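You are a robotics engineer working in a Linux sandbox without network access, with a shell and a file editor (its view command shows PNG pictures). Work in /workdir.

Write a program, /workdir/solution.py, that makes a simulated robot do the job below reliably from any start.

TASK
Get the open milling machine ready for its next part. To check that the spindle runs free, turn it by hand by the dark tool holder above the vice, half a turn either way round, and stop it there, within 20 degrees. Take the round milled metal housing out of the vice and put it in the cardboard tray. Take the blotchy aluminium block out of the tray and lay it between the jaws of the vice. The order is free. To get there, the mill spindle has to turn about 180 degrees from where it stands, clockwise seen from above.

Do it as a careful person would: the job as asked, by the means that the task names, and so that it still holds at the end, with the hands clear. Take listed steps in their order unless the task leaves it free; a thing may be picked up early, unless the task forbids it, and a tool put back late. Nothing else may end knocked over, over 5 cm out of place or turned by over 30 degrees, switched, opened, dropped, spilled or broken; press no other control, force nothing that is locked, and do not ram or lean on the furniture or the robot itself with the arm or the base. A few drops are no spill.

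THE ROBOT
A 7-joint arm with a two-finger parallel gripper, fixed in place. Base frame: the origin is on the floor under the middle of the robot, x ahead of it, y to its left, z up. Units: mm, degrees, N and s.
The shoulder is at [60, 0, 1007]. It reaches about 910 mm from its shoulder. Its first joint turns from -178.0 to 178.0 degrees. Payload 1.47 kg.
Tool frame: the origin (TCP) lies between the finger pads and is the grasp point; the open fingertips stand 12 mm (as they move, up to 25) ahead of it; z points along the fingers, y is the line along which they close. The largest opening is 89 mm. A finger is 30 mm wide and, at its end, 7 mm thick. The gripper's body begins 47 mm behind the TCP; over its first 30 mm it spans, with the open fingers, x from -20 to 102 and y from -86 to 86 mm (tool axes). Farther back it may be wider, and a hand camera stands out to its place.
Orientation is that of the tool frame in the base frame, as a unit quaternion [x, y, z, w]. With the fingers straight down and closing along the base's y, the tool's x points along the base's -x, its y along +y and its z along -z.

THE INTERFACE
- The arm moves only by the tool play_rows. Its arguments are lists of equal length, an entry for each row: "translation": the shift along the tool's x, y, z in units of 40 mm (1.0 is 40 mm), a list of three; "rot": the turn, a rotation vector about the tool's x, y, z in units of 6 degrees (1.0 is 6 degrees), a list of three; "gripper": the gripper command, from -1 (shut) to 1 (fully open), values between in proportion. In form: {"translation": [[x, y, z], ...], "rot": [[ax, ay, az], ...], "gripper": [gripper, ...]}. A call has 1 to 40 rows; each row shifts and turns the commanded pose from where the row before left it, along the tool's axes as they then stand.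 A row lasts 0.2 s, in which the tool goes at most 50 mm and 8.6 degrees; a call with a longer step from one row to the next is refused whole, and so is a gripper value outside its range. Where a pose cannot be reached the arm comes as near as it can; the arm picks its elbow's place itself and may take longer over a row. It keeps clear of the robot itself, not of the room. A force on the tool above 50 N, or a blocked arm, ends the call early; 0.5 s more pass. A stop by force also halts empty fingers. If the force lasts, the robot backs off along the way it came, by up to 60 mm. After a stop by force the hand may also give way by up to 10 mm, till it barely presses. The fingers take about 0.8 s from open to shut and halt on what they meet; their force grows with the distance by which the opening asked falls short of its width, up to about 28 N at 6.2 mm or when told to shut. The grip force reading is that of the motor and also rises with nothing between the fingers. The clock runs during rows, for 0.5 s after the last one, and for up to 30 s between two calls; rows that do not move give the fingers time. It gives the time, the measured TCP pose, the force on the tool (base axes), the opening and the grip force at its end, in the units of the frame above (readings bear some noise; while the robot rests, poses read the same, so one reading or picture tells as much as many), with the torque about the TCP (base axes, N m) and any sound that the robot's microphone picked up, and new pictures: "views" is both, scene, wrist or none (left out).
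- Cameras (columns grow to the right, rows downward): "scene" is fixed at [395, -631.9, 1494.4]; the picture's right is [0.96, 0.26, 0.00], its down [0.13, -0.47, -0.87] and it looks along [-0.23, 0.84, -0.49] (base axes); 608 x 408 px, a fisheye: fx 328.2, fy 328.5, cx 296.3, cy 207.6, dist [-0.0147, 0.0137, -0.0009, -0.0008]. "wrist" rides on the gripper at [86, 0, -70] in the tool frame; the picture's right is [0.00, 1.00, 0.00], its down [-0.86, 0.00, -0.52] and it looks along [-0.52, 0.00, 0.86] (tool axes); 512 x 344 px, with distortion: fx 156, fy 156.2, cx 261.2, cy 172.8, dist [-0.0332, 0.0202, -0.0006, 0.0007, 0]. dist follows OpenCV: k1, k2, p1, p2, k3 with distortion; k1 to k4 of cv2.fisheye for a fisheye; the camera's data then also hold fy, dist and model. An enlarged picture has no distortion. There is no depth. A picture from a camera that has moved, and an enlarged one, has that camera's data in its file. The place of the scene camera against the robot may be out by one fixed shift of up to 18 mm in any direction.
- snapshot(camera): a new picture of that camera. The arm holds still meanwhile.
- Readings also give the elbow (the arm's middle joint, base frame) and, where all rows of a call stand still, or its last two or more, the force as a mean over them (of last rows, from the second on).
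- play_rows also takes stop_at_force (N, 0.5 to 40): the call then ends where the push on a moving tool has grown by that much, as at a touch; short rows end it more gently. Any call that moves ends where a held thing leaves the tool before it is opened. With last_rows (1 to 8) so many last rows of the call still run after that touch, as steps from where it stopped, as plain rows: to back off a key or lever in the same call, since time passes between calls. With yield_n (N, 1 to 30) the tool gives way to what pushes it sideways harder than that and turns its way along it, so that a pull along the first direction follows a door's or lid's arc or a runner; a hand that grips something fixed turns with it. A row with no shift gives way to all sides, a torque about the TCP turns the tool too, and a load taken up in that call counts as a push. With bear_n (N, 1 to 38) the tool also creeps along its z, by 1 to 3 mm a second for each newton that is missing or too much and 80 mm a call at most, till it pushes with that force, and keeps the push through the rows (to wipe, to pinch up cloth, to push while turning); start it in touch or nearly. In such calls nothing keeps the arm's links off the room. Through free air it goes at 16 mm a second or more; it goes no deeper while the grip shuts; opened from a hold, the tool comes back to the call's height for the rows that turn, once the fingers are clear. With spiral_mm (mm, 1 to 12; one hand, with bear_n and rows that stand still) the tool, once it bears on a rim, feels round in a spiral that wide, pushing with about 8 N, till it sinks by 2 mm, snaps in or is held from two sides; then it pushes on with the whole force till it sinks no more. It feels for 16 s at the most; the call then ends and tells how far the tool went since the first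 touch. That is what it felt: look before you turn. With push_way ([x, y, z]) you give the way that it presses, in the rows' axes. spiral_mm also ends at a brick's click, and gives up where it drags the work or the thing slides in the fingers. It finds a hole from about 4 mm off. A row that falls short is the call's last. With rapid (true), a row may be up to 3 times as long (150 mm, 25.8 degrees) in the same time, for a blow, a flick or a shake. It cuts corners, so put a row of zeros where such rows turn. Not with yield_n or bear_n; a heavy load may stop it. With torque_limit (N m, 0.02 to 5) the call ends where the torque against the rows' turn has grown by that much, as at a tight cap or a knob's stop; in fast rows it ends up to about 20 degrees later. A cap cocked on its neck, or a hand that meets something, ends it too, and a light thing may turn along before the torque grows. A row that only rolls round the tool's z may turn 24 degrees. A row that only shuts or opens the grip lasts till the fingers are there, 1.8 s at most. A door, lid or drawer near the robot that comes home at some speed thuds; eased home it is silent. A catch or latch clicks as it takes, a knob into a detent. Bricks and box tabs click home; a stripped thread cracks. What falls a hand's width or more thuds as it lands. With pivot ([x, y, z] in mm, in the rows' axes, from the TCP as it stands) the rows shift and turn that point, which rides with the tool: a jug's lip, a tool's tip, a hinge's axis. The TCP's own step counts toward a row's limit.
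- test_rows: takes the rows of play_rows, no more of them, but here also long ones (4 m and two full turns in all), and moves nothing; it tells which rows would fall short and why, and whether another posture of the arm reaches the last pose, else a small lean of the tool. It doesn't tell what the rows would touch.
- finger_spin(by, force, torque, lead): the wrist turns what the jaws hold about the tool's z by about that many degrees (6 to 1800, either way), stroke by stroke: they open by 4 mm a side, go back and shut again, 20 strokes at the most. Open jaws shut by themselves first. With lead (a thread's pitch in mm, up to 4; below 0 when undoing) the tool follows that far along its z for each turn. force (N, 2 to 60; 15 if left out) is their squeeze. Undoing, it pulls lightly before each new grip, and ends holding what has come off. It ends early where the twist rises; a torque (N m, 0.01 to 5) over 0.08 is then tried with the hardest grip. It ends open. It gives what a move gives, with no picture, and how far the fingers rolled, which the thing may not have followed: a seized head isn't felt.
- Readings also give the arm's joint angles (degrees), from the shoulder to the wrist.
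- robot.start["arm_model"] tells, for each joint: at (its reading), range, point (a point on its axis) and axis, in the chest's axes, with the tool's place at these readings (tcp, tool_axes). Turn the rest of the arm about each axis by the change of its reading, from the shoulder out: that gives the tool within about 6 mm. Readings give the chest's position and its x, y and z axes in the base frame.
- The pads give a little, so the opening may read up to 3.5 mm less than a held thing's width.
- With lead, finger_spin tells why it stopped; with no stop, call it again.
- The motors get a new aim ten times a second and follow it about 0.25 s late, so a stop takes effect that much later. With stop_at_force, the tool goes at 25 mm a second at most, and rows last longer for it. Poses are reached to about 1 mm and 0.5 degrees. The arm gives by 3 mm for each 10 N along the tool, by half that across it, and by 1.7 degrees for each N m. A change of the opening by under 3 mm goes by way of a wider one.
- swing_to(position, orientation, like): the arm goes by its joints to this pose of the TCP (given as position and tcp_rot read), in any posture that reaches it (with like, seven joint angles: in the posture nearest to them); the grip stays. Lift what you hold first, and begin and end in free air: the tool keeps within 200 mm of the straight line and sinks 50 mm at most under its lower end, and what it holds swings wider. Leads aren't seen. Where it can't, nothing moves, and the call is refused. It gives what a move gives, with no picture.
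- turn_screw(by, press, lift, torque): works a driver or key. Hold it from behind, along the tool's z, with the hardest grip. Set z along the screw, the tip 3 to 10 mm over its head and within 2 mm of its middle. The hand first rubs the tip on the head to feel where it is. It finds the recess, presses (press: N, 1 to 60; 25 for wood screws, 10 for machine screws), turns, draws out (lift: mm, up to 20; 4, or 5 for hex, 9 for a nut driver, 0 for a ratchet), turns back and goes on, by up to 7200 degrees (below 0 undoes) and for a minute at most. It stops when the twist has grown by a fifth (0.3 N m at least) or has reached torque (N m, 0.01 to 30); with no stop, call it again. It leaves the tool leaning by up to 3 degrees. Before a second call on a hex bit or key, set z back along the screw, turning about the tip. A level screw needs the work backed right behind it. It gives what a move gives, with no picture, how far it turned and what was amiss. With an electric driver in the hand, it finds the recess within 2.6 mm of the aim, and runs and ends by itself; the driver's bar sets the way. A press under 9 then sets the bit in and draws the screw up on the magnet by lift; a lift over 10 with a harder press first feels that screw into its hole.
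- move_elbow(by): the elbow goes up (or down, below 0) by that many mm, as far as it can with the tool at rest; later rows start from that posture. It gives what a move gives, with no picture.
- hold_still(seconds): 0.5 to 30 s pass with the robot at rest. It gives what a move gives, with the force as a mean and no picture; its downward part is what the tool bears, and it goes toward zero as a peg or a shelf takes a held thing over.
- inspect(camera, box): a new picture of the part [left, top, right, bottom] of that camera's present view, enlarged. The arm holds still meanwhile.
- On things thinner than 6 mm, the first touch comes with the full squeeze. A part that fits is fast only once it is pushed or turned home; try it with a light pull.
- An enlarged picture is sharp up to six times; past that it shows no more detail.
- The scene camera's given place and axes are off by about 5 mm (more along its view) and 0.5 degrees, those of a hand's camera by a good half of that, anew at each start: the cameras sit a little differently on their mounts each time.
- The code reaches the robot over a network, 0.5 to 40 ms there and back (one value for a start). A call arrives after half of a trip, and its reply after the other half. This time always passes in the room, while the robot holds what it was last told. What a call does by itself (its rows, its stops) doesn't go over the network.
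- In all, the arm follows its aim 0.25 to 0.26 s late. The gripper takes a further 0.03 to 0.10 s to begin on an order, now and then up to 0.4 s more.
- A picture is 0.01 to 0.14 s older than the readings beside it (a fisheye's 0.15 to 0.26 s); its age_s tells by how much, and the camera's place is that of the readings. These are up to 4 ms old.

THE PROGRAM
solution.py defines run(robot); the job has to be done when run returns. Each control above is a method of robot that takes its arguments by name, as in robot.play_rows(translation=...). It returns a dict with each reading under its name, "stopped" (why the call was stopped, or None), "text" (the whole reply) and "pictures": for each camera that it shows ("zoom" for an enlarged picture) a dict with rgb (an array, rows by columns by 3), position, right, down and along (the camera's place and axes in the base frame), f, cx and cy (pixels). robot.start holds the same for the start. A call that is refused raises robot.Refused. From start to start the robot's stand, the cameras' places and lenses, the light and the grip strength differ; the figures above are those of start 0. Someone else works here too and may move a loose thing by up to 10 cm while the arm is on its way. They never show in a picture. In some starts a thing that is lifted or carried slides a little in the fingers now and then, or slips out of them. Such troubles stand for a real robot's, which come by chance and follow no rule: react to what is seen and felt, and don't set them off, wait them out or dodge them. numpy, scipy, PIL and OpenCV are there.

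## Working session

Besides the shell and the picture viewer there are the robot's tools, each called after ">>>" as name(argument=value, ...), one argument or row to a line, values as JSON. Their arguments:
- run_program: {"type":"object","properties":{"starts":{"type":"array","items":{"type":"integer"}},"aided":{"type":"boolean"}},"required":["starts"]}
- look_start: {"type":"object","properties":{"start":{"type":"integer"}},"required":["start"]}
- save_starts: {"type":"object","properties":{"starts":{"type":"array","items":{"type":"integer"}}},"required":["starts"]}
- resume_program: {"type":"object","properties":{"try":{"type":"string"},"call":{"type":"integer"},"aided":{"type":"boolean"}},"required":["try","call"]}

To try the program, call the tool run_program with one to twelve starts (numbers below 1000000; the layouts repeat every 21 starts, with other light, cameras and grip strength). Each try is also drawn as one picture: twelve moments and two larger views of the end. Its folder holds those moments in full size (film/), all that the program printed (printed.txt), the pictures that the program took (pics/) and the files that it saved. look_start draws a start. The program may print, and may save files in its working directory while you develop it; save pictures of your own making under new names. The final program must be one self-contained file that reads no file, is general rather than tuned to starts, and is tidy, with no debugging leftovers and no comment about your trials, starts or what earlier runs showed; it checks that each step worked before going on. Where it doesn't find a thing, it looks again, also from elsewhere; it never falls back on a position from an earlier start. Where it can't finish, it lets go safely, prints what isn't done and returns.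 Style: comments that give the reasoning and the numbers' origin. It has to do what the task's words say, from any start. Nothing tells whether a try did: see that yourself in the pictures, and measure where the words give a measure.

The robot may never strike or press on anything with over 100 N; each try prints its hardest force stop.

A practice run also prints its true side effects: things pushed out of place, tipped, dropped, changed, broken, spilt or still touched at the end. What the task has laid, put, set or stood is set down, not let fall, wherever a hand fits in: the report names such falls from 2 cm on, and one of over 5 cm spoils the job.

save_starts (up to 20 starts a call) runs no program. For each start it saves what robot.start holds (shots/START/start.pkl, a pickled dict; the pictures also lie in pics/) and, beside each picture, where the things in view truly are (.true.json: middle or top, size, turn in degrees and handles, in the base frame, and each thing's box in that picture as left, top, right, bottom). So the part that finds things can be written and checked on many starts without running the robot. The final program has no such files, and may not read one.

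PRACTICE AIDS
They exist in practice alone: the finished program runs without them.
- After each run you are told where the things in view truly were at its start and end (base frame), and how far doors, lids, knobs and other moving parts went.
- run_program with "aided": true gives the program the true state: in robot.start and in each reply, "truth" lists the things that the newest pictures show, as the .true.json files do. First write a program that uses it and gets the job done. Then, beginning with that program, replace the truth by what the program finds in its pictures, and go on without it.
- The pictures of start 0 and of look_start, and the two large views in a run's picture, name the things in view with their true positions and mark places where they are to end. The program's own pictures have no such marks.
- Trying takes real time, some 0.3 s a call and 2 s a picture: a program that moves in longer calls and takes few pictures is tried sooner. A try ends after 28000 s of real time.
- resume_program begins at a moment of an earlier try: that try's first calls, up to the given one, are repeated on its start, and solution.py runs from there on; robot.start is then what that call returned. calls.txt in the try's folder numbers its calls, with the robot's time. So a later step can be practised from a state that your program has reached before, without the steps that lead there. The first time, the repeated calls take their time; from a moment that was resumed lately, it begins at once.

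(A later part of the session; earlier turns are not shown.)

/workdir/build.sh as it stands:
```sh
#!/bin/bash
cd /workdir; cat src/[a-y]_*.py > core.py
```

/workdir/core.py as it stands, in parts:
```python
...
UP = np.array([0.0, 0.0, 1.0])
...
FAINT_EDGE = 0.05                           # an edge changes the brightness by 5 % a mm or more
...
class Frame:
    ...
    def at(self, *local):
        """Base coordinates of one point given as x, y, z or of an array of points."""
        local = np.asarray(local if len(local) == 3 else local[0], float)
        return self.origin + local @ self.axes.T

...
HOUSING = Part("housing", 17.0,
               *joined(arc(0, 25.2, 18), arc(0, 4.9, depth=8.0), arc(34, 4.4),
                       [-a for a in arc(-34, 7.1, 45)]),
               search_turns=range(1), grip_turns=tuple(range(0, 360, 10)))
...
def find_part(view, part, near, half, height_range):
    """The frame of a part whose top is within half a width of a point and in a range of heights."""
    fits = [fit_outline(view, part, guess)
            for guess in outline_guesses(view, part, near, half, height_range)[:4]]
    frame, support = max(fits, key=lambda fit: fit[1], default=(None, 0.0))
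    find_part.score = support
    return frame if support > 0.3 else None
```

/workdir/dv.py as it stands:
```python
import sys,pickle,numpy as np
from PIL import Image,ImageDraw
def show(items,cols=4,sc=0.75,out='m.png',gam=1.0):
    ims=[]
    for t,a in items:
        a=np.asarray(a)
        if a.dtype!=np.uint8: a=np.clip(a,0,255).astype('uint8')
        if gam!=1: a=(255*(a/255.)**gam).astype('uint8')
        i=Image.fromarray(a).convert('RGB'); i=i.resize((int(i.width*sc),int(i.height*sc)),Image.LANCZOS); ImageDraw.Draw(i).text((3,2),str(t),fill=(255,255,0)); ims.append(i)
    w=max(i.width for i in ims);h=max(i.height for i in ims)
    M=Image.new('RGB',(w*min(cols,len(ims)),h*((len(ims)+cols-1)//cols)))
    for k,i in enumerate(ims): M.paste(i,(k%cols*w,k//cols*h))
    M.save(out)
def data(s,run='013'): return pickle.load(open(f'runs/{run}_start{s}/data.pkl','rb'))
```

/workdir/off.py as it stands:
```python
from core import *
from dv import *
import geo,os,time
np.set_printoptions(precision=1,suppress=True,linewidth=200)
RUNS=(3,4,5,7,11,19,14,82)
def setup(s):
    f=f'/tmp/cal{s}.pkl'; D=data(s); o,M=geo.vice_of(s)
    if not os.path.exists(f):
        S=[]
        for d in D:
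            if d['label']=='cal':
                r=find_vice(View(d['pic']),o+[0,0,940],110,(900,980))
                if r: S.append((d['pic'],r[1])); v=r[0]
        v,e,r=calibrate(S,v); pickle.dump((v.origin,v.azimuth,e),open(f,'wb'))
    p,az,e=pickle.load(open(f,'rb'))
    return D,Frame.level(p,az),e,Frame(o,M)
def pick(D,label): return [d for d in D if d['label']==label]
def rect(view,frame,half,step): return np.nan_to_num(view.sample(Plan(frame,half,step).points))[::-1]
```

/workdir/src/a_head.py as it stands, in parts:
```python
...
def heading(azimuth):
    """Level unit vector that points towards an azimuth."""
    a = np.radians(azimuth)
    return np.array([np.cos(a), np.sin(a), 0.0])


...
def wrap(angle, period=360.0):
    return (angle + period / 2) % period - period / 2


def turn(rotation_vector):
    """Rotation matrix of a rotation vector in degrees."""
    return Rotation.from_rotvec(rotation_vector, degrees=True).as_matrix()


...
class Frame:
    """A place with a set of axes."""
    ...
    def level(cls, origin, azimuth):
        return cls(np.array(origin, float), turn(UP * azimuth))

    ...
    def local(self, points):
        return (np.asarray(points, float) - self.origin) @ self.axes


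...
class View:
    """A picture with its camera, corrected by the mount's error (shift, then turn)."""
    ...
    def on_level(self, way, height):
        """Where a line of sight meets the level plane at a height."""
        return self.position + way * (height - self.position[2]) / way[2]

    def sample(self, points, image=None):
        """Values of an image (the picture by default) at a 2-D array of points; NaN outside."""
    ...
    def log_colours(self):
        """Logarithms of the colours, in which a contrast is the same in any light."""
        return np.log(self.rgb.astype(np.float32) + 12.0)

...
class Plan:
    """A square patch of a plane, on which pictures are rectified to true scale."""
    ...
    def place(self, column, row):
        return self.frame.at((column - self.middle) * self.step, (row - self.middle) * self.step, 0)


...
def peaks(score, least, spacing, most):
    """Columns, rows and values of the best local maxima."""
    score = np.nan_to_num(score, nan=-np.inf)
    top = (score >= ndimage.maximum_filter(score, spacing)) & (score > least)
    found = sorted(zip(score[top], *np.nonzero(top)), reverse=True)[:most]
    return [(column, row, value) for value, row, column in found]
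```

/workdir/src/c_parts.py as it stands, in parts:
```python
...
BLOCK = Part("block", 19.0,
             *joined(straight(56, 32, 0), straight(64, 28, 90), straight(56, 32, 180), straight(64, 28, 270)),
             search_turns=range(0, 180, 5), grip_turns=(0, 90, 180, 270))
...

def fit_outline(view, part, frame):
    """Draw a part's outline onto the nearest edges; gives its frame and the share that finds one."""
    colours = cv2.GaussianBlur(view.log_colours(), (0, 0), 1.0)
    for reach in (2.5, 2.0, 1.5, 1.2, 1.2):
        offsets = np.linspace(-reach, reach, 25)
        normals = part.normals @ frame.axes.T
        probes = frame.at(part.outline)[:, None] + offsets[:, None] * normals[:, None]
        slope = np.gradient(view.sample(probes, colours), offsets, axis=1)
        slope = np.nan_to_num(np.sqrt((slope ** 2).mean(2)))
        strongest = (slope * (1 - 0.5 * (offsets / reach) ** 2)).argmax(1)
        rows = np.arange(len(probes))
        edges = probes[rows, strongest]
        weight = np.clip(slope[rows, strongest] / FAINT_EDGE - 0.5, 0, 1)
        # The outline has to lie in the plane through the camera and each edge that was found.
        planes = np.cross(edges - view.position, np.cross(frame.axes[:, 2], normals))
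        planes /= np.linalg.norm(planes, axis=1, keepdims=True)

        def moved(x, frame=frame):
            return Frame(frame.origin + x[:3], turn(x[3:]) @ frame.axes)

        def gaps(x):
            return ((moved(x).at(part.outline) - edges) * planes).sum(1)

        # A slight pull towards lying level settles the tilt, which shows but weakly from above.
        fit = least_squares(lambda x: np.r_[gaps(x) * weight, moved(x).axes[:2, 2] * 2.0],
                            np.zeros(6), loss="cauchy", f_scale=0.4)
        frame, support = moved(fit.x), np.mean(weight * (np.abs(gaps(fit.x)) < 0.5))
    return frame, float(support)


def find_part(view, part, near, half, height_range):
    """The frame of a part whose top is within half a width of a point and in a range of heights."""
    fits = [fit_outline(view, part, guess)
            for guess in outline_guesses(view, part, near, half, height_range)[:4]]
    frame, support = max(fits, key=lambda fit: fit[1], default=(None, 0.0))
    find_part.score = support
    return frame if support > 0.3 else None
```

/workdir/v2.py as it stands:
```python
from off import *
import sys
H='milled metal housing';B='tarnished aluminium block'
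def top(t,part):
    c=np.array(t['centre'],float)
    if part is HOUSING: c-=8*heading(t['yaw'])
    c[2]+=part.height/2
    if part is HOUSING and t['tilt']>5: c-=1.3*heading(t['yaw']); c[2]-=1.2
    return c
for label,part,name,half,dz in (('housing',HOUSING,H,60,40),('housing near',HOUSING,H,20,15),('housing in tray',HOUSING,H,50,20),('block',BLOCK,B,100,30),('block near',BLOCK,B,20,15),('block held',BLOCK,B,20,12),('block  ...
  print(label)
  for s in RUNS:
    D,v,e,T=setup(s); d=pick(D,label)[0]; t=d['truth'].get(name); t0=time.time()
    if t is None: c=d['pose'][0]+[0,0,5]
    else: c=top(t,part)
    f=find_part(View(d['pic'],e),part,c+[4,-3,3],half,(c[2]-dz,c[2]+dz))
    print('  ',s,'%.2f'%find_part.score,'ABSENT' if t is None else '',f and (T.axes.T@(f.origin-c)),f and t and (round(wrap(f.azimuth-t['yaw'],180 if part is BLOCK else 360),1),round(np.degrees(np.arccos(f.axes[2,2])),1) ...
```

```bash
cd /workdir && python3 - <<'EOF'
p='/workdir/src/c_parts.py'; s=open(p).read()
a=s.index('def fit_outline'); b=s.index('def find_part')
s=s[:a]+'''def fit_outline(view, part, frame):
    """Draw a part's outline onto the nearest edges; gives its frame and the share that finds one."""
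    colours = cv2.GaussianBlur(view.log_colours(), (0, 0), 1.0)
    for reach in (2.5, 2.5, 2.0, 2.0, 1.5, 1.5, 1.2, 1.2):
        offsets = np.linspace(-reach, reach, 25)
        points, normals = frame.at(part.outline), part.normals @ frame.axes.T
        probes = points[:, None] + offsets[:, None] * normals[:, None]
        slope = np.gradient(view.sample(probes, colours), offsets, axis=1)
        slope = np.nan_to_num(np.sqrt((slope ** 2).mean(2)))
        strongest = (slope * (1 - 0.5 * (offsets / reach) ** 2)).argmax(1)
        rows = np.arange(len(probes))
        seen = np.clip(slope[rows, strongest] / FAINT_EDGE - 0.5, 0, 1)

        # Each point belongs in the plane through the camera and the edge found beside it.
        planes = np.cross(probes[rows, strongest] - view.position, np.cross(frame.axes[:, 2], normals))
        planes /= np.linalg.norm(planes, axis=1, keepdims=True)
        gaps = ((view.position - points) * planes).sum(1)
        weight = seen / (1 + (2 * gaps / reach) ** 2)
        slopes = np.hstack([planes, np.cross(points - frame.origin, planes)]) * weight[:, None]
        # Tilt shows but weakly from above: lying level counts like an edge 12 mm from the middle.
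        levelling = 12.0 * np.cross(frame.axes[:, 2], UP)[:2]
        step = np.linalg.lstsq(np.vstack([slopes, 12.0 * np.eye(6)[3:5], 0.05 * np.eye(6)]),
                               np.r_[gaps * weight, levelling, np.zeros(6)], rcond=None)[0]
        frame = Frame(frame.origin + step[:3], turn(np.degrees(step[3:])) @ frame.axes)
    return frame, float(np.mean(seen * (np.abs(gaps) < 0.6)))


'''+s[b:]
open(p,'w').write(s)
EOF
./build.sh; python3 v2.py | sed 's/np.float64//g' | awk '/^[a-z]/{printf "\n%s\n",$0;next}{printf "%s |",$0}' | sed 's/  */ /g'; python3 -c "
from off import *
show([(s,pick(data(s),'block over vice')[0]['pic']['rgb']) for s in (3,4,5,14,11,7)],cols=3,sc=0.9)"
```

```text
housing
 3 0.79 [ -0.7 -2. -15.8] (-0.9, (1.4), 9) 0.1s | 4 0.99 [-1.4 -1.3 -0.2] (-0.5, (2.2), 9) 0.1s | 5 0.93 [-1.7 0.3 -1.6] (-0.4, (1.0), 9) 0.1s | 7 0.91 [-1.7 0.7 -6.5] (0.5, (2.0), 9) 0.1s | 11 0.95 [-0.6 0.3 -1.2] (-0.7, (2.9), 9) 0.1s | 19 0.88 [-1.9 0.1 -6.2] (1.2, (3.2), 9) 0.1s | 14 0.92 [-0.7 -0.8 -2.2] (-0.9, (1.7), 9) 0.1s | 82 0.97 [-0.7 -1.1 -1.4] (-0.2, (1.5), 9) 0.1s |
housing near
 3 0.99 [ 0. -1.4 1.1] (-0.4, (5.5), 9) 0.0s | 4 0.99 [-0.9 0.3 1.5] (-0.4, (5.5), 9) 0.0s | 5 0.73 [-1.1 0.7 -3.3] (0.5, (2.7), 9) 0.0s | 7 0.94 [0.1 0.6 0.9] (-0.6, (4.7), 9) 0.0s | 11 0.81 [-2.4 1.2 -5.2] (-139.1, (1.9), 9) 0.0s | 19 0.77 [-1.3 0.5 -5.4] (1.5, (3.2), 9) 0.0s | 14 0.99 [-0. -0.7 1.1] (-0.3, (4.9), 9) 0.0s | 82 0.90 [ 0.1 -0.6 1.2] (0.3, (3.7), 9) 0.0s |
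housing in tray
 3 0.92 [ 1.4 0.6 -4.4] (1.1, (2.1), 0) 0.0s | 4 0.92 [ 0.6 0.5 -4.4] (1.0, (1.4), 0) 0.0s | 5 1.00 [-0.1 1.7 0.7] (0.6, (1.1), 0) 0.0s | 7 0.94 [ 1.2 2.4 -6.4] (1.4, (1.6), 0) 0.1s | 11 0.92 [ 1.9 0.3 -3.2] (1.7, (2.9), 0) 0.0s | 19 0.00 None None 0.0s | 14 0.92 [ 0.4 -0.4 -4. ] (1.9, (2.4), 0) 0.0s | 82 0.00 None None 0.0s |
block
 3 1.00 [-0.2 -0.4 -1.5] (0.2, (1.8), 0) 0.6s | 4 1.00 [ 0. 0. -1.8] (-0.1, (2.2), 0) 0.6s | 5 1.00 [0. 1.7 1.4] (0.5, (1.6), 0) 0.6s | 7 1.00 [ 0.3 0.6 -0.8] (-0.3, (1.3), 0) 0.6s | 11 1.00 [ 0.6 0.9 -0. ] (-0.0, (1.6), 0) 0.6s | 19 1.00 [-1. -1.1 -1.1] (0.0, (0.4), 0) 0.6s | 14 1.00 [ 0. 0.1 -0.9] (0.1, (0.9), 0) 0.6s | 82 1.00 [-0.3 -1.1 -1.1] (0.2, (0.8), 0) 0.6s |
block near
 3 1.00 [-0.1 -0.4 -2.1] (0.0, (2.8), 0) 0.1s | 4 1.00 [-0.1 -0. -1.6] (-0.2, (2.9), 0) 0.1s | 5 1.00 [ 0.7 2.1 -3. ] (0.3, (2.8), 0) 0.1s | 7 1.00 [ 0.7 0.7 -2.7] (-0.3, (2.8), 0) 0.1s | 11 1.00 [ 0.9 0.7 -1.7] (0.2, (2.5), 0) 0.1s | 19 1.00 [-0.9 -0.7 -2.1] (0.2, (2.7), 0) 0.1s | 14 1.00 [ 0.4 -0.4 -2.1] (0.3, (2.7), 0) 0.1s | 82 1.00 [-0. -0.5 -2.7] (0.1, (2.5), 0) 0.1s |
block held
 3 0.99 [-0.2 0.1 -0.8] (-0.1, (3.0), 1) 0.1s | 4 0.97 [-0.4 0.4 -0.7] (-0.2, (2.4), 0) 0.1s | 5 0.99 [-0.7 1.6 -1.5] (0.8, (2.0), 0) 0.1s | 7 1.00 [ 0.9 0.2 -2.2] (-0.8, (3.1), 0) 0.1s | 11 0.96 [ 0.2 0.4 -0.4] (0.6, (2.3), 1) 0.1s | 19 0.99 [-0.4 0.1 -1.3] (0.2, (2.4), 0) 0.1s | 14 0.96 [-0.1 -1. -1.6] (0.4, (2.2), 1) 0.1s | 82 0.97 [-0.3 -0.5 -1.4] (0.1, (2.3), 0) 0.1s |
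block over vice
 3 0.92 [ 5.3 -1.5 12.8] (90.0, (1.5), 0) 0.1s | 4 0.82 [ 0.4 3.5 11.4] (0.4, (3.4), 0) 0.1s | 5 0.73 [-4.3 1.6 8.1] (-89.2, (6.3), 7) 0.1s | 7 0.00 None None 0.0s | 11 0.89 [ 0.3 -0.4 -1.7] (0.4, (3.7), 3) 0.1s | 19 0.94 [-0.6 -1.1 -1.6] (0.5, (2.9), 0) 0.1s | 14 0.86 [ 4.5 -0.6 12. ] (-89.8, (0.7), 0) 0.1s | 82 0.92 [ 0.6 -0.7 -1.3] (0.2, (3.3), 0) 0.1s |
block in vice
 3 0.99 [ 0.3 -0.5 -1. ] (-0.1, (0.6), 0) 0.1s | 4 1.00 [-0.7 -1.7 -1.1] (0.1, (3.4), 0) 0.1s | 5 0.99 [-0.8 0.3 -0.1] (-0.2, (0.4), 0) 0.1s | 7 0.00 None None 0.1s | 11 0.97 [0.2 0.1 0.2] (0.2, (2.8), 0) 0.1s | 19 0.99 [-0.3 -0.7 -1.3] (0.3, (1.3), 0) 0.1s | 14 1.00 [ 0.7 -0.8 -1.2] (0.2, (2.1), 0) 0.1s | 82 0.96 [-0.7 -0.8 -1.9] (0.1, (3.7), 8) 0.2s |
```

View /workdir/m.png

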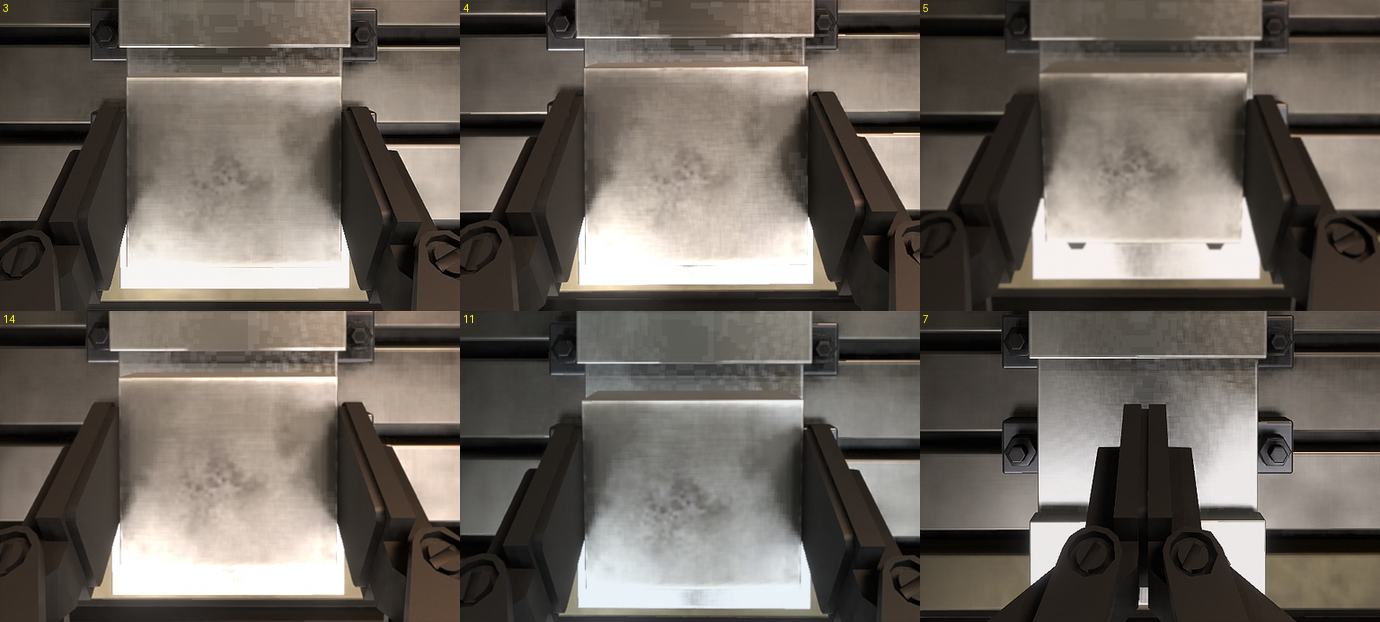

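```bash
cd /workdir && cat > t13.py <<'EOF'
from off import *
import matplotlib
EOF
cat > t13.py <<'EOF'
from off import *
H='milled metal housing'
it=[]
for l,runs in (('housing',(3,7,19,4)),('housing near',(5,19,11,4)),('housing in tray',(3,7,5,14))):
  for s in runs:
    D,v,e,T=setup(s); d=pick(D,l)[0]; t=d['truth'][H]
    c=np.array(t['centre'],float)-8*heading(t['yaw']); c[2]+=8.5
    if t['tilt']>5: c-=1.3*heading(t['yaw']); c[2]-=1.2
    V=View(d['pic'],e); f=find_part(V,HOUSING,c,20,(c[2]-15,c[2]+15))
    F=Frame.level(c,t['yaw']); P=Plan(F,44,0.25)
    im=(255*(np.nan_to_num(V.sample(P.points))/255)**0.7).astype('uint8').copy()
    for p in f.at(HOUSING.outline):
        q=F.local(V.on_level(p-V.position,c[2]))/0.25+P.middle; cv2.circle(im,(int(round(q[0])),int(round(q[1]))),1,(255,0,0),-1)
    it.append((f'{l} {s} {find_part.score:.2f} dz {f.origin[2]-c[2]:.1f}',im))
show(it,cols=4,sc=1)
EOF
python3 t13.py
```

```text
(no output)
```

View /workdir/m.png

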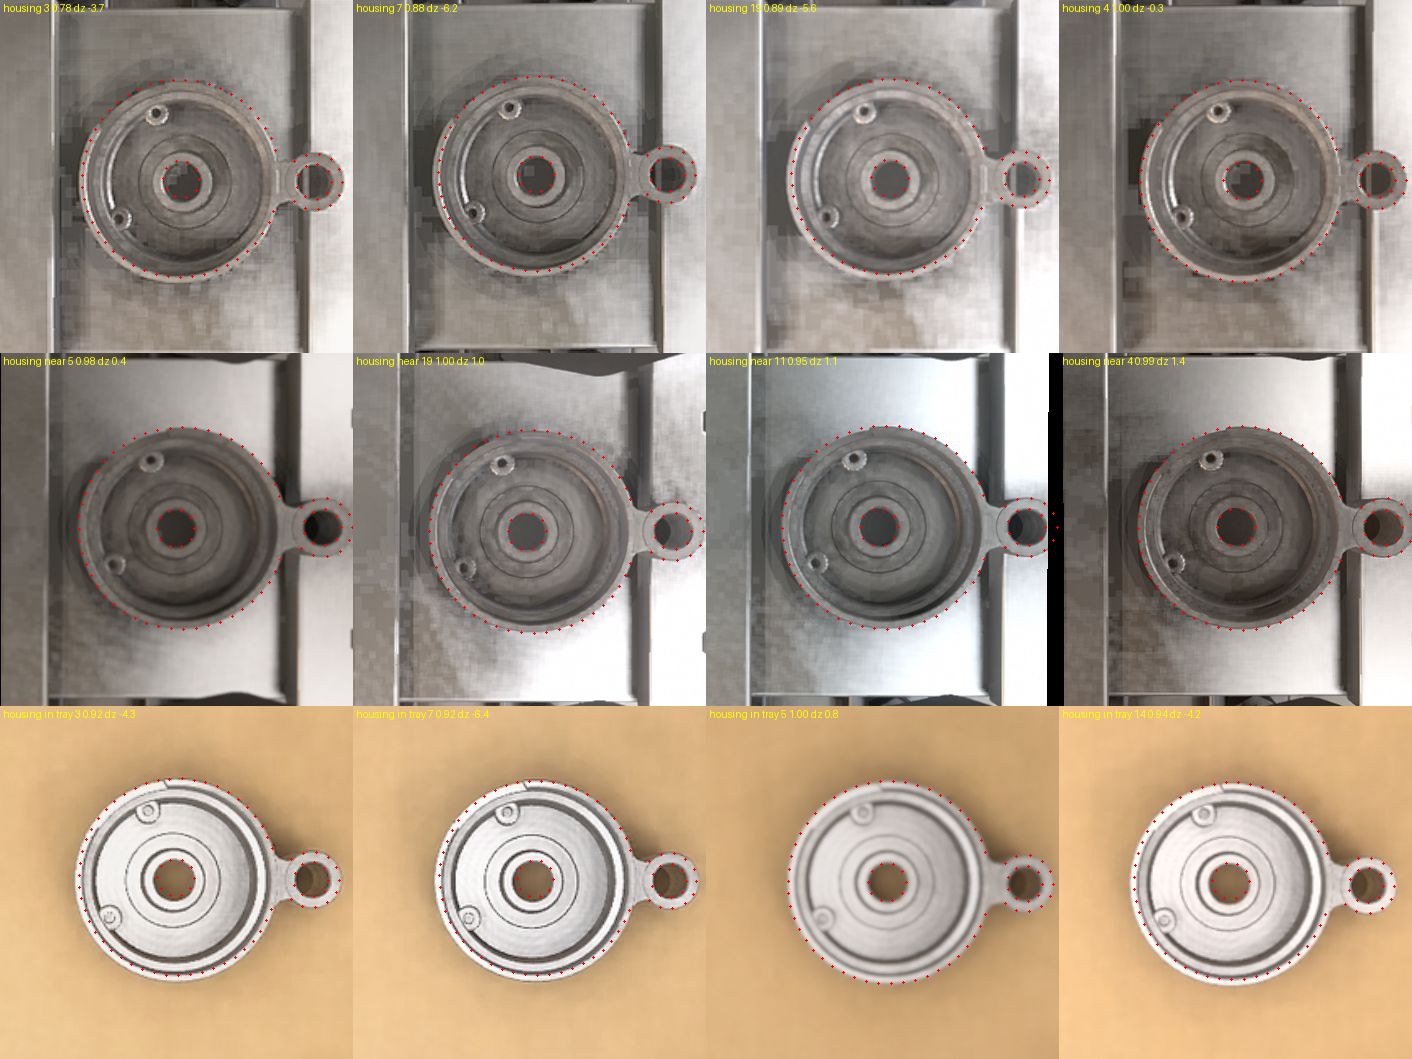

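```bash
cd /workdir && python3 - <<'EOF'
p='/workdir/src/c_parts.py'; s=open(p).read()
s=s.replace('''def fit_outline(view, part, frame):
    """Draw a part's outline onto the nearest edges; gives its frame and the share that finds one."""
    colours = cv2.GaussianBlur(view.log_colours(), (0, 0), 1.0)
    for reach in (2.5, 2.5, 2.0, 2.0, 1.5, 1.5, 1.2, 1.2):
''','''def fit_outline(view, part, frame):
    """Draw a part's outline onto the nearest edges; gives its frame and the share that finds one."""
    colours = cv2.GaussianBlur(view.log_colours(), (0, 0), 1.0)
    for reach in (3.0, 2.5, 2.0, 1.5, 1.2, 1.0, 1.0):
''')
s=s.replace('''        strongest = (slope * (1 - 0.5 * (offsets / reach) ** 2)).argmax(1)
''','''        # From afar the outermost clear edge is taken, lest the rim's inner edge catch the outline.
        crest = slope == ndimage.maximum_filter1d(slope, 3, axis=1)
        crest[:, [0, -1]] = False
        clear = crest & (slope > np.maximum(FAINT_EDGE, 0.4 * slope.max(1, keepdims=True)))
        liking = slope * (1 - 0.5 * (offsets / reach) ** 2) + (reach > 1.5) * clear * 10 * (offsets + 4)
        strongest = liking.argmax(1)
''')
s=s.replace("np.abs(gaps) < 0.6","np.abs(gaps) < 0.5").replace("height_range)[:4]","height_range)[:6]")
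open(p,'w').write(s)
EOF
./build.sh; cat > v2.py <<'EOF'
from off import *
import sys
H='milled metal housing';B='tarnished aluminium block'
rng=np.random.default_rng(0)
def top(t,part):
    c=np.array(t['centre'],float)
    if part is HOUSING: c-=8*heading(t['yaw'])
    c[2]+=part.height/2
    if part is HOUSING and t['tilt']>5: c-=1.3*heading(t['yaw']); c[2]-=1.2
    return c
for label,part,name,half,dz in (('housing',HOUSING,H,60,40),('housing near',HOUSING,H,20,15),('housing held',HOUSING,H,20,15),('housing over tray',HOUSING,H,20,15),('housing in tray',HOUSING,H,50,20),('block',BLOCK,B,60,20),('block near',BLOCK,B,20,15),('block held',BLOCK,B,20,12),('block in vice',BLOCK,B,30,15)):
  E=[];S=[];Y=[]
  for s in RUNS:
    D,v,e,T=setup(s); d=pick(D,label)[0]; t=d['truth'].get(name)
    if t is None or ('held' in label and d['width']<40): continue
    c=top(t,part)
    for k in range(4):
      n=c+rng.normal(0,4,3); f=find_part(View(d['pic'],e),part,n,half,(n[2]-dz,n[2]+dz))
      if f is None: print('miss',s); continue
      E.append(T.axes.T@(f.origin-c)); S.append(find_part.score); Y.append(wrap(f.azimuth-t['yaw'],180 if part is BLOCK else 360))
      if np.abs(E[-1]).max()>3.5 or abs(Y[-1])>5: print('   ',s,E[-1],round(S[-1],2),round(Y[-1]))
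  print(label,'mean',np.mean(E,0),'sd',np.std(E,0),'score min %.2f'%min(S))
# negatives
for part,labels in ((BLOCK,('housing','housing near','cal','housing in tray','far')),(HOUSING,('block in vice','block over vice','block near'))):
  for l in labels:
    S=[]
    for s in RUNS:
      D,v,e,T=setup(s); d=pick(D,l)[0]; V=View(d['pic'],e); n=V.on_level(V.axes[:,2],880 if 'tray' in l or l=='block near' else 930)
      find_part(V,part,n,90,(875,965)); S.append(round(find_part.score,2))
    print('neg',part.name,l,S)
EOF
python3 v2.py
```

```text
housing mean [-1.  -0.5 -1.1] sd [0.4 0.8 0.6] score min 0.82
    7 [0.1 0.6 1.2] 0.8 -140
    7 [0.  0.5 0.8] 0.82 -145
    11 [-0.2  0.4  1. ] 0.89 116
housing near mean [-0.2 -0.2  1.1] sd [0.4 0.7 0.3] score min 0.80
    3 [-0.3 -1.  -1.2] 0.69 -24
    3 [-2.1 -0.1 -4.7] 0.82 -143
    3 [ 0.7 -1.7  0.5] 0.7 142
    4 [-6. -1. -5.] 0.79 139
    4 [-0.8 -0.5  1. ] 0.73 -114
    4 [ -7.    0.4 -13.9] 0.69 134
    4 [-5.9 -1.  -4.7] 0.76 139
    5 [-6.6 -0.5 -7. ] 0.72 1
    5 [ -7.8   1.8 -19. ] 0.67 51
    5 [-1.  -0.4  0.2] 0.75 -114
    7 [ 0.7 -0.1 -0.5] 0.69 139
    7 [ 0.7 -0.3 -0.1] 0.75 141
    7 [ 0.5  0.1 -0.7] 0.81 140
    7 [ 0.6  0.5 -0.6] 0.78 -115
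    11 [ 0.5 -0.2 -0. ] 0.84 -114
    11 [ 0.3 -0.5 -0.9] 0.73 114
    11 [-5.2 -0.4 -8.3] 0.7 22
    11 [ 0.4 -0.2 -0.5] 0.82 -112
    14 [ 0.1 -1.  -0.8] 0.83 116
    14 [-0.  -1.  -1.4] 0.83 116
    14 [ 0.1 -1.  -1. ] 0.85 116
    14 [ 0.1 -1.  -0.4] 0.79 116
    82 [-13.1  -2.9  -7.4] 0.83 -2
    82 [-5.9 -0.7  6.9] 0.79 1
    82 [-5.9 -0.8  6.9] 0.82 1
    82 [-5.9 -0.7  7. ] 0.82 1
housing held mean [-2.6 -0.5 -2. ] sd [3.6 0.8 5.5] score min 0.67
    3 [-0.7 -0.2 -6.5] 0.69 -113
    3 [-0.3  0.4 -9.7] 0.67 115
    3 [ -0.8   6.1 -14.8] 0.69 118
    3 [ -1.3   3.9 -11.5] 0.73 -114
    4 [-0.4 -0.  -6.6] 0.71 -111
    4 [ 0.2 -0.2  0.3] 0.68 69
    4 [ 0.  -0.5 -5. ] 0.61 115
    4 [-0.4  0.1 -7.2] 0.67 -110
    5 [-1.2  1.1 -0.3] 0.78 -70
    5 [-1.1  1.1 -0.3] 0.76 -70
    7 [ 0.9 -0.7 -3.7] 0.66 -119
    7 [ 0.8 -0.6 -3.9] 0.69 -70
    7 [ 0.9 -0.6 -0.7] 0.7 -19
    7 [ 0.6 -0.2 -6.5] 0.64 118
    11 [ 1.  -0.5  0.7] 0.73 67
    11 [ 0.9 -0.5  0.7] 0.72 67
    11 [ 0.9 -0.5  0.7] 0.73 67
    11 [ 0.9 -0.5  0.7] 0.72 67
miss 19
miss 19
miss 19
miss 19
    14 [-0.6 -1.5 -0.8] 0.68 -42
    14 [-0.7 -1.3 -1.6] 0.73 -70
    14 [-0.6 -1.3 -1.4] 0.71 -69
    14 [-0.8 -1.3 -3.8] 0.64 121
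miss 82
miss 82
miss 82
miss 82
housing over tray mean [-0.2  0.2 -3.3] sd [0.8 1.6 4.3] score min 0.61
miss 19
miss 19
miss 19
miss 19
miss 82
miss 82
miss 82
miss 82
housing in tray mean [0.2 0.4 0.2] sd [0.5 1.  0.8] score min 0.97
block mean [-0.   0.1 -0.1] sd [0.5 0.9 0.9] score min 0.99
block near mean [ 0.2  0.2 -2.3] sd [0.6 0.9 0.5] score min 0.99
block held mean [-0.1  0.2 -1.2] sd [0.5 0.7 0.5] score min 0.96
    4 [ 0.8 -5.4 21.2] 0.98 0
    4 [ 0.8 -5.5 21.1] 0.98 0
    4 [ 0.8 -5.4 21.2] 0.98 0
    4 [ 0.8 -5.4 21.2] 0.98 0
    5 [-2.1  2.3  8.6] 0.94 0
    5 [-2.  -2.4  8.6] 0.94 0
miss 7
miss 7
miss 7
miss 7
    11 [ 1.1 -4.  21.8] 1.0 0
    14 [-0.9 -3.6  9.5] 0.97 0
    14 [-0.9 -3.6  9.4] 0.97 0
block in vice mean [-0.1 -1.5  4.5] sd [0.8 2.1 8.6] score min 0.94
neg block housing [0.89, 0.88, 0.85, 0.87, 0.87, 0.88, 0.9, 0.91]
neg block housing near [0.87, 0.93, 0.87, 0.93, 0.95, 0.86, 0.87, 0.86]
neg block cal [0.86, 0.87, 0.0, 0.88, 0.84, 0.83, 0.85, 0.82]
neg block housing in tray [0.52, 0.43, 0.45, 0.64, 0.5, 0.33, 0.43, 0.38]
neg block far [0.0, 0.0, 0.66, 0.0, 0.0, 0.58, 0.0, 0.66]
neg housing block in vice [0.49, 0.49, 0.47, 0.47, 0.47, 0.55, 0.46, 0.51]
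neg housing block over vice [0.54, 0.5, 0.44, 0.5, 0.54, 0.51, 0.56, 0.45]
neg housing block near [0.42, 0.42, 0.45, 0.41, 0.47, 0.4, 0.38, 0.44]
```

```bash
cd /workdir && cat > src/c_parts.py <<'EOF'


# ---------------------------------------------------------------- the loose parts

def arc(centre, radius, gap=0.0, depth=0.0, spacing=3.0):
    """Points and normals on a circle about a place on the first axis, with a gap towards the origin's far side."""
    count = int(np.radians(360 - gap) * radius / spacing)
    angles = gap / 2 + (360 - gap) * (np.arange(count) + 0.5) / count + (180 if centre else 0)
    normals = np.array([heading(a) for a in angles])
    return np.hstack([np.array([centre, 0, -depth]) + radius * normals, normals])


def sides(half_length, half_width, start, end):
    """Points and normals on a rectangle's sides, from start to end mm beyond each corner."""
    rows = []
    for azimuth, distance, half in zip((0, 90, 180, 270), (half_length, half_width) * 2,
                                       (half_width, half_length) * 2):
        for along in np.arange(half + end, max(half + start, 0), -3.0):
            rows += [np.r_[distance * heading(azimuth) + along * heading(azimuth + way), heading(azimuth)]
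                     for way in (90, -90)]
    return np.array(rows)


@dataclass
class Part:
    """A flat part, in a frame whose origin is the middle of its top face."""
    name: str
    height: float
    edges: np.ndarray       # a row of place and normal for each point where an edge shows from above
    blanks: np.ndarray      # the same for points where none should: this rules out chance lines
    symmetry: int           # the least turn that leaves the outline the same
    grip_step: int          # the hand may come from every so many degrees round the part


# The housing is a cup, 50 mm across, with a bore in its floor and a pierced lug on its side.
HOUSING = Part("housing", 17.0,
               np.vstack([arc(0, 25.2, gap=36), arc(0, 4.9, depth=8.0),
                          arc(34, 7.1, gap=90, spacing=1.5), arc(34, 4.4, spacing=1.5)]),
               arc(0, 28.5, gap=50), symmetry=360, grip_step=10)
# The block is 64 by 56 mm; its top is plain and its edges end at its corners.
BLOCK = Part("block", 19.0, sides(32, 28, -40, -2),
             np.vstack([sides(32, 28, 3, 12)] + [sides(32 - d, 28 - d, -40, 0)[::3] for d in range(4, 24, 3)]),
             symmetry=180, grip_step=90)


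def flat(vectors):
    """The first two coordinates as complex numbers."""
    return vectors[:, 0] + 1j * vectors[:, 1]


def edge_field(view, plan):
    """Edges on a plan as complex numbers: the angle is twice the normal's, the size tends to 1."""
    colours = cv2.GaussianBlur(view.sample(plan.points, view.log_colours()), (0, 0), 0.8 / plan.step)
    down, right = np.gradient(colours, plan.step, axis=(0, 1))
    squares = np.nan_to_num(right + 1j * down) ** 2
    return (squares.mean(2) / (np.abs(squares).mean(2) + FAINT_EDGE ** 2)).astype(np.complex64)


def outline_guesses(view, part, near, half, height_range):
    """Level frames at which a part's outline runs along edges of the picture, the best first."""
    plan = Plan(Frame.level(near, 0), half + 50, 1.0)
    field = edge_field(view, plan)
    spectrum = fft.fft2(field, [fft.next_fast_len(len(field))] * 2)
    marks = np.vstack([part.edges, part.blanks])
    weights = np.r_[np.full(len(part.edges), 1 / len(part.edges)),
                    np.full(len(part.blanks), -0.5 / len(part.blanks))]
    inner = np.abs(np.arange(len(field)) - plan.middle) * plan.step <= half

    # On the plan, a part that lies nearer to the camera looks larger.  Steps of 3 % in size and
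    # 4 degrees in turn keep the outline within the 1 mm or so over which an edge is spread.
    low, high = np.log((view.position[2] - near[2]) / (view.position[2] - np.array(height_range)))
    azimuths, guesses = np.arange(0, part.symmetry, 4), []
    for scale in np.exp(np.linspace(low, high, 2 + int((high - low) / 0.03))):
        matches = []
        for spin in np.exp(1j * np.radians(azimuths)):
            cells = np.round(flat(marks) * spin * scale / plan.step)
            template = np.zeros_like(spectrum)
            np.add.at(template, (cells.imag.astype(int), cells.real.astype(int)),
                      weights * (flat(marks[:, 3:]) * spin) ** 2)
            matches.append(fft.ifft2(spectrum * fft.fft2(template).conj()).real[:len(field), :len(field)])
        for column, row, value in peaks(np.max(matches, 0) * np.outer(inner, inner), 0.15, 9, 2):
            origin = view.position + (plan.place(column, row) - view.position) / scale
            azimuth = azimuths[np.argmax([match[row, column] for match in matches])]
            guesses.append((value, Frame.level(origin, azimuth)))
    return [frame for _, frame in sorted(guesses, key=lambda item: -item[0])]


def fit_outline(view, part, frame):
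    """Draw a part's outline onto the nearest edges; gives its frame and how well it fits (up to 1)."""
    colours = cv2.GaussianBlur(view.log_colours(), (0, 0), 1.0)
    for reach in (2.0, 2.0, 1.5, 1.5, 1.0, 1.0):
        offsets = np.linspace(-reach, reach, 25)
        points, normals = frame.at(part.edges[:, :3]), part.edges[:, 3:] @ frame.axes.T
        probes = points[:, None] + offsets[:, None] * normals[:, None]
        slope = np.gradient(view.sample(probes, colours), offsets, axis=1)
        slope = np.nan_to_num(np.sqrt((slope ** 2).mean(2)))
        found = np.arange(len(probes)), (slope * (1 - 0.5 * (offsets / reach) ** 2)).argmax(1)
        seen = np.clip(slope[found] / FAINT_EDGE - 0.5, 0, 1)

        # Each point belongs in the plane through the camera and the edge found beside it.
        planes = np.cross(probes[found] - view.position, np.cross(frame.axes[:, 2], normals))
        planes /= np.linalg.norm(planes, axis=1, keepdims=True)
        gaps = ((view.position - points) * planes).sum(1)
        weight = seen / (1 + (2 * gaps / reach) ** 2)
        slopes = np.hstack([planes, np.cross(points - frame.origin, planes)]) * weight[:, None]
        # Tilt shows but weakly from above: lying level counts like an edge 12 mm from the middle.
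        levelling = 12.0 * np.cross(frame.axes[:, 2], UP)[:2]
        step = np.linalg.lstsq(np.vstack([slopes, 12.0 * np.eye(6)[3:5], 0.05 * np.eye(6)]),
                               np.r_[gaps * weight, levelling, np.zeros(6)], rcond=None)[0]
        frame = Frame(frame.origin + step[:3], turn(np.degrees(step[3:])) @ frame.axes)

    plan = Plan(frame, 50, 1.0)
    cells = part.blanks[:, 1::-1].T / plan.step + plan.middle
    stray = ndimage.map_coordinates(edge_field(view, plan), cells, order=1) / flat(part.blanks[:, 3:]) ** 2
    return frame, float(np.mean(seen * (np.abs(gaps) < 0.5)) - np.clip(stray.real, 0, 1).mean())


def find_part(view, part, near, half, height_range):
    """The frame of a part whose top is within half a width of a point and in a range of heights."""
    fits = [fit_outline(view, part, guess)
            for guess in outline_guesses(view, part, near, half, height_range)[:6]]
    fits = [fit for fit in fits if height_range[0] - 3 < fit[0].origin[2] < height_range[1] + 3]
    frame, quality = max(fits, key=lambda fit: fit[1], default=(None, 0.0))
    find_part.score = quality
    return frame if quality > 0.3 else None
EOF
./build.sh; sed -i "s/for k in range(4)/for k in range(2)/; s/if f is None: print('miss',s); continue/if f is None: print('miss',s,end=' '); continue/" v2.py; time python3 v2.py
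```

```text
    3 [-1.6 -0.9 -5.6] 0.66 1
    7 [-35.7   0.7   6.7] 0.62 179
    14 [-1.1  0.3 -6.3] 0.59 1
    82 [-1.3 -0.4 -6.3] 0.58 1
housing mean [-3.3 -0.2 -1.8] sd [8.4 0.8 2.9] score min 0.55
    11 [-0.1  0.5 -0.4] 0.47 -138
    11 [ 1.9 -0.6  7.2] 0.49 -2
housing near mean [-0.1 -0.3  1.4] sd [0.7 0.7 1.6] score min 0.47
    3 [-0.2 -0.7  0.2] 0.59 -94
    3 [-2.7 33.1  3.1] 0.61 99
    4 [ -7.6 -33.   -6.7] 0.58 -103
    4 [-0.2 -0.1  2.3] 0.54 -111
    7 [0.8 0.7 1.8] 0.58 -115
    7 [-0.   0.4 -2.1] 0.59 138
    11 [0.8 0.2 2.5] 0.59 -114
    11 [0.7 0.  2.1] 0.6 -114
    14 [-1.5 -0.3 -2.8] 0.48 119
    14 [ 0.1 -1.  -0.4] 0.52 -39
    82 [-5.9 -0.7  6.8] 0.56 1
    82 [-5.9 -0.7  6.6] 0.49 1
housing held mean [-1.7 -0.2  1. ] sd [ 2.7 12.5  3.4] score min 0.48
    3 [-3.6 -5.5 11.8] 0.6 -5
    4 [ 3.  -3.5 10.6] 0.56 5
    7 [ 3.6 -5.  11.1] 0.57 5
    7 [ 3.3 -4.7  9.9] 0.6 4
    11 [-0.2 -2.2  5.9] 0.66 -2
miss 19 miss 19 miss 82 miss 82 housing over tray mean [ 0.4 -1.9  4.7] sd [2.  2.2 4.6] score min 0.53
    3 [ 1.4  0.6 -3.9] 0.63 1
miss 19 miss 19 miss 82 miss 82 housing in tray mean [ 0.3  0.5 -0.5] sd [0.6 0.9 1.5] score min 0.63
block mean [-0.1  0.1 -1. ] sd [0.5 0.9 0.9] score min 0.96
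block near mean [ 0.2  0.2 -2.3] sd [0.6 0.9 0.5] score min 0.95
block held mean [-0.1  0.2 -1.2] sd [0.5 0.7 0.6] score min 0.87
miss 7 miss 7 block in vice mean [-0.2 -0.6 -1. ] sd [0.5 0.7 0.7] score min 0.90
neg block housing [0.64, 0.73, 0.64, 0.68, 0.73, 0.7, 0.69, 0.61]
neg block housing near [0.68, 0.68, 0.67, 0.67, 0.75, 0.68, 0.66, 0.63]
neg block cal [0.68, 0.63, 0.0, 0.66, 0.7, 0.68, 0.69, 0.71]
neg block housing in tray [0.44, 0.37, 0.37, 0.52, 0.49, 0.28, 0.39, 0.32]
neg block far [0.0, 0.0, 0.5, 0.0, 0.0, 0.41, 0.0, 0.51]
neg housing block in vice [0.38, 0.33, 0.43, 0.37, 0.41, 0.43, 0.41, 0.45]
neg housing block over vice [0.44, 0.43, 0.49, 0.47, 0.45, 0.43, 0.4, 0.39]
neg housing block near [0.32, 0.34, 0.35, 0.37, 0.35, 0.35, 0.32, 0.31]
real	2m14.574s
user	1m59.627s
sys	0m13.151s
```

```bash
cd /workdir && cat > t13.py <<'EOF'
from off import *
H='milled metal housing'
it=[]
for l,runs in (('housing',(3,7,14,82)),('housing held',(3,4,11,82)),('housing over tray',(3,7,5,14))):
  for s in runs:
    D,v,e,T=setup(s); d=pick(D,l)[0]; t=d['truth'][H]
    c=np.array(t['centre'],float)-8*heading(t['yaw']); c[2]+=8.5
    if t['tilt']>5: c-=1.3*heading(t['yaw']); c[2]-=1.2
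    V=View(d['pic'],e); f=find_part(V,HOUSING,c,20,(c[2]-15,c[2]+15))
    F=Frame.level(c,t['yaw']); P=Plan(F,44,0.25)
    im=(255*(np.nan_to_num(V.sample(P.points))/255)**0.7).astype('uint8').copy()
    for p in f.at(HOUSING.edges[:,:3]):
        q=F.local(V.on_level(p-V.position,c[2]))/0.25+P.middle; cv2.circle(im,(int(round(q[0])),int(round(q[1]))),1,(255,0,0),-1)
    it.append((f'{l} {s} {find_part.score:.2f} dz {f.origin[2]-c[2]:.1f}',im))
show(it,cols=4,sc=1)
EOF
python3 t13.py
```

```text
(no output)
```

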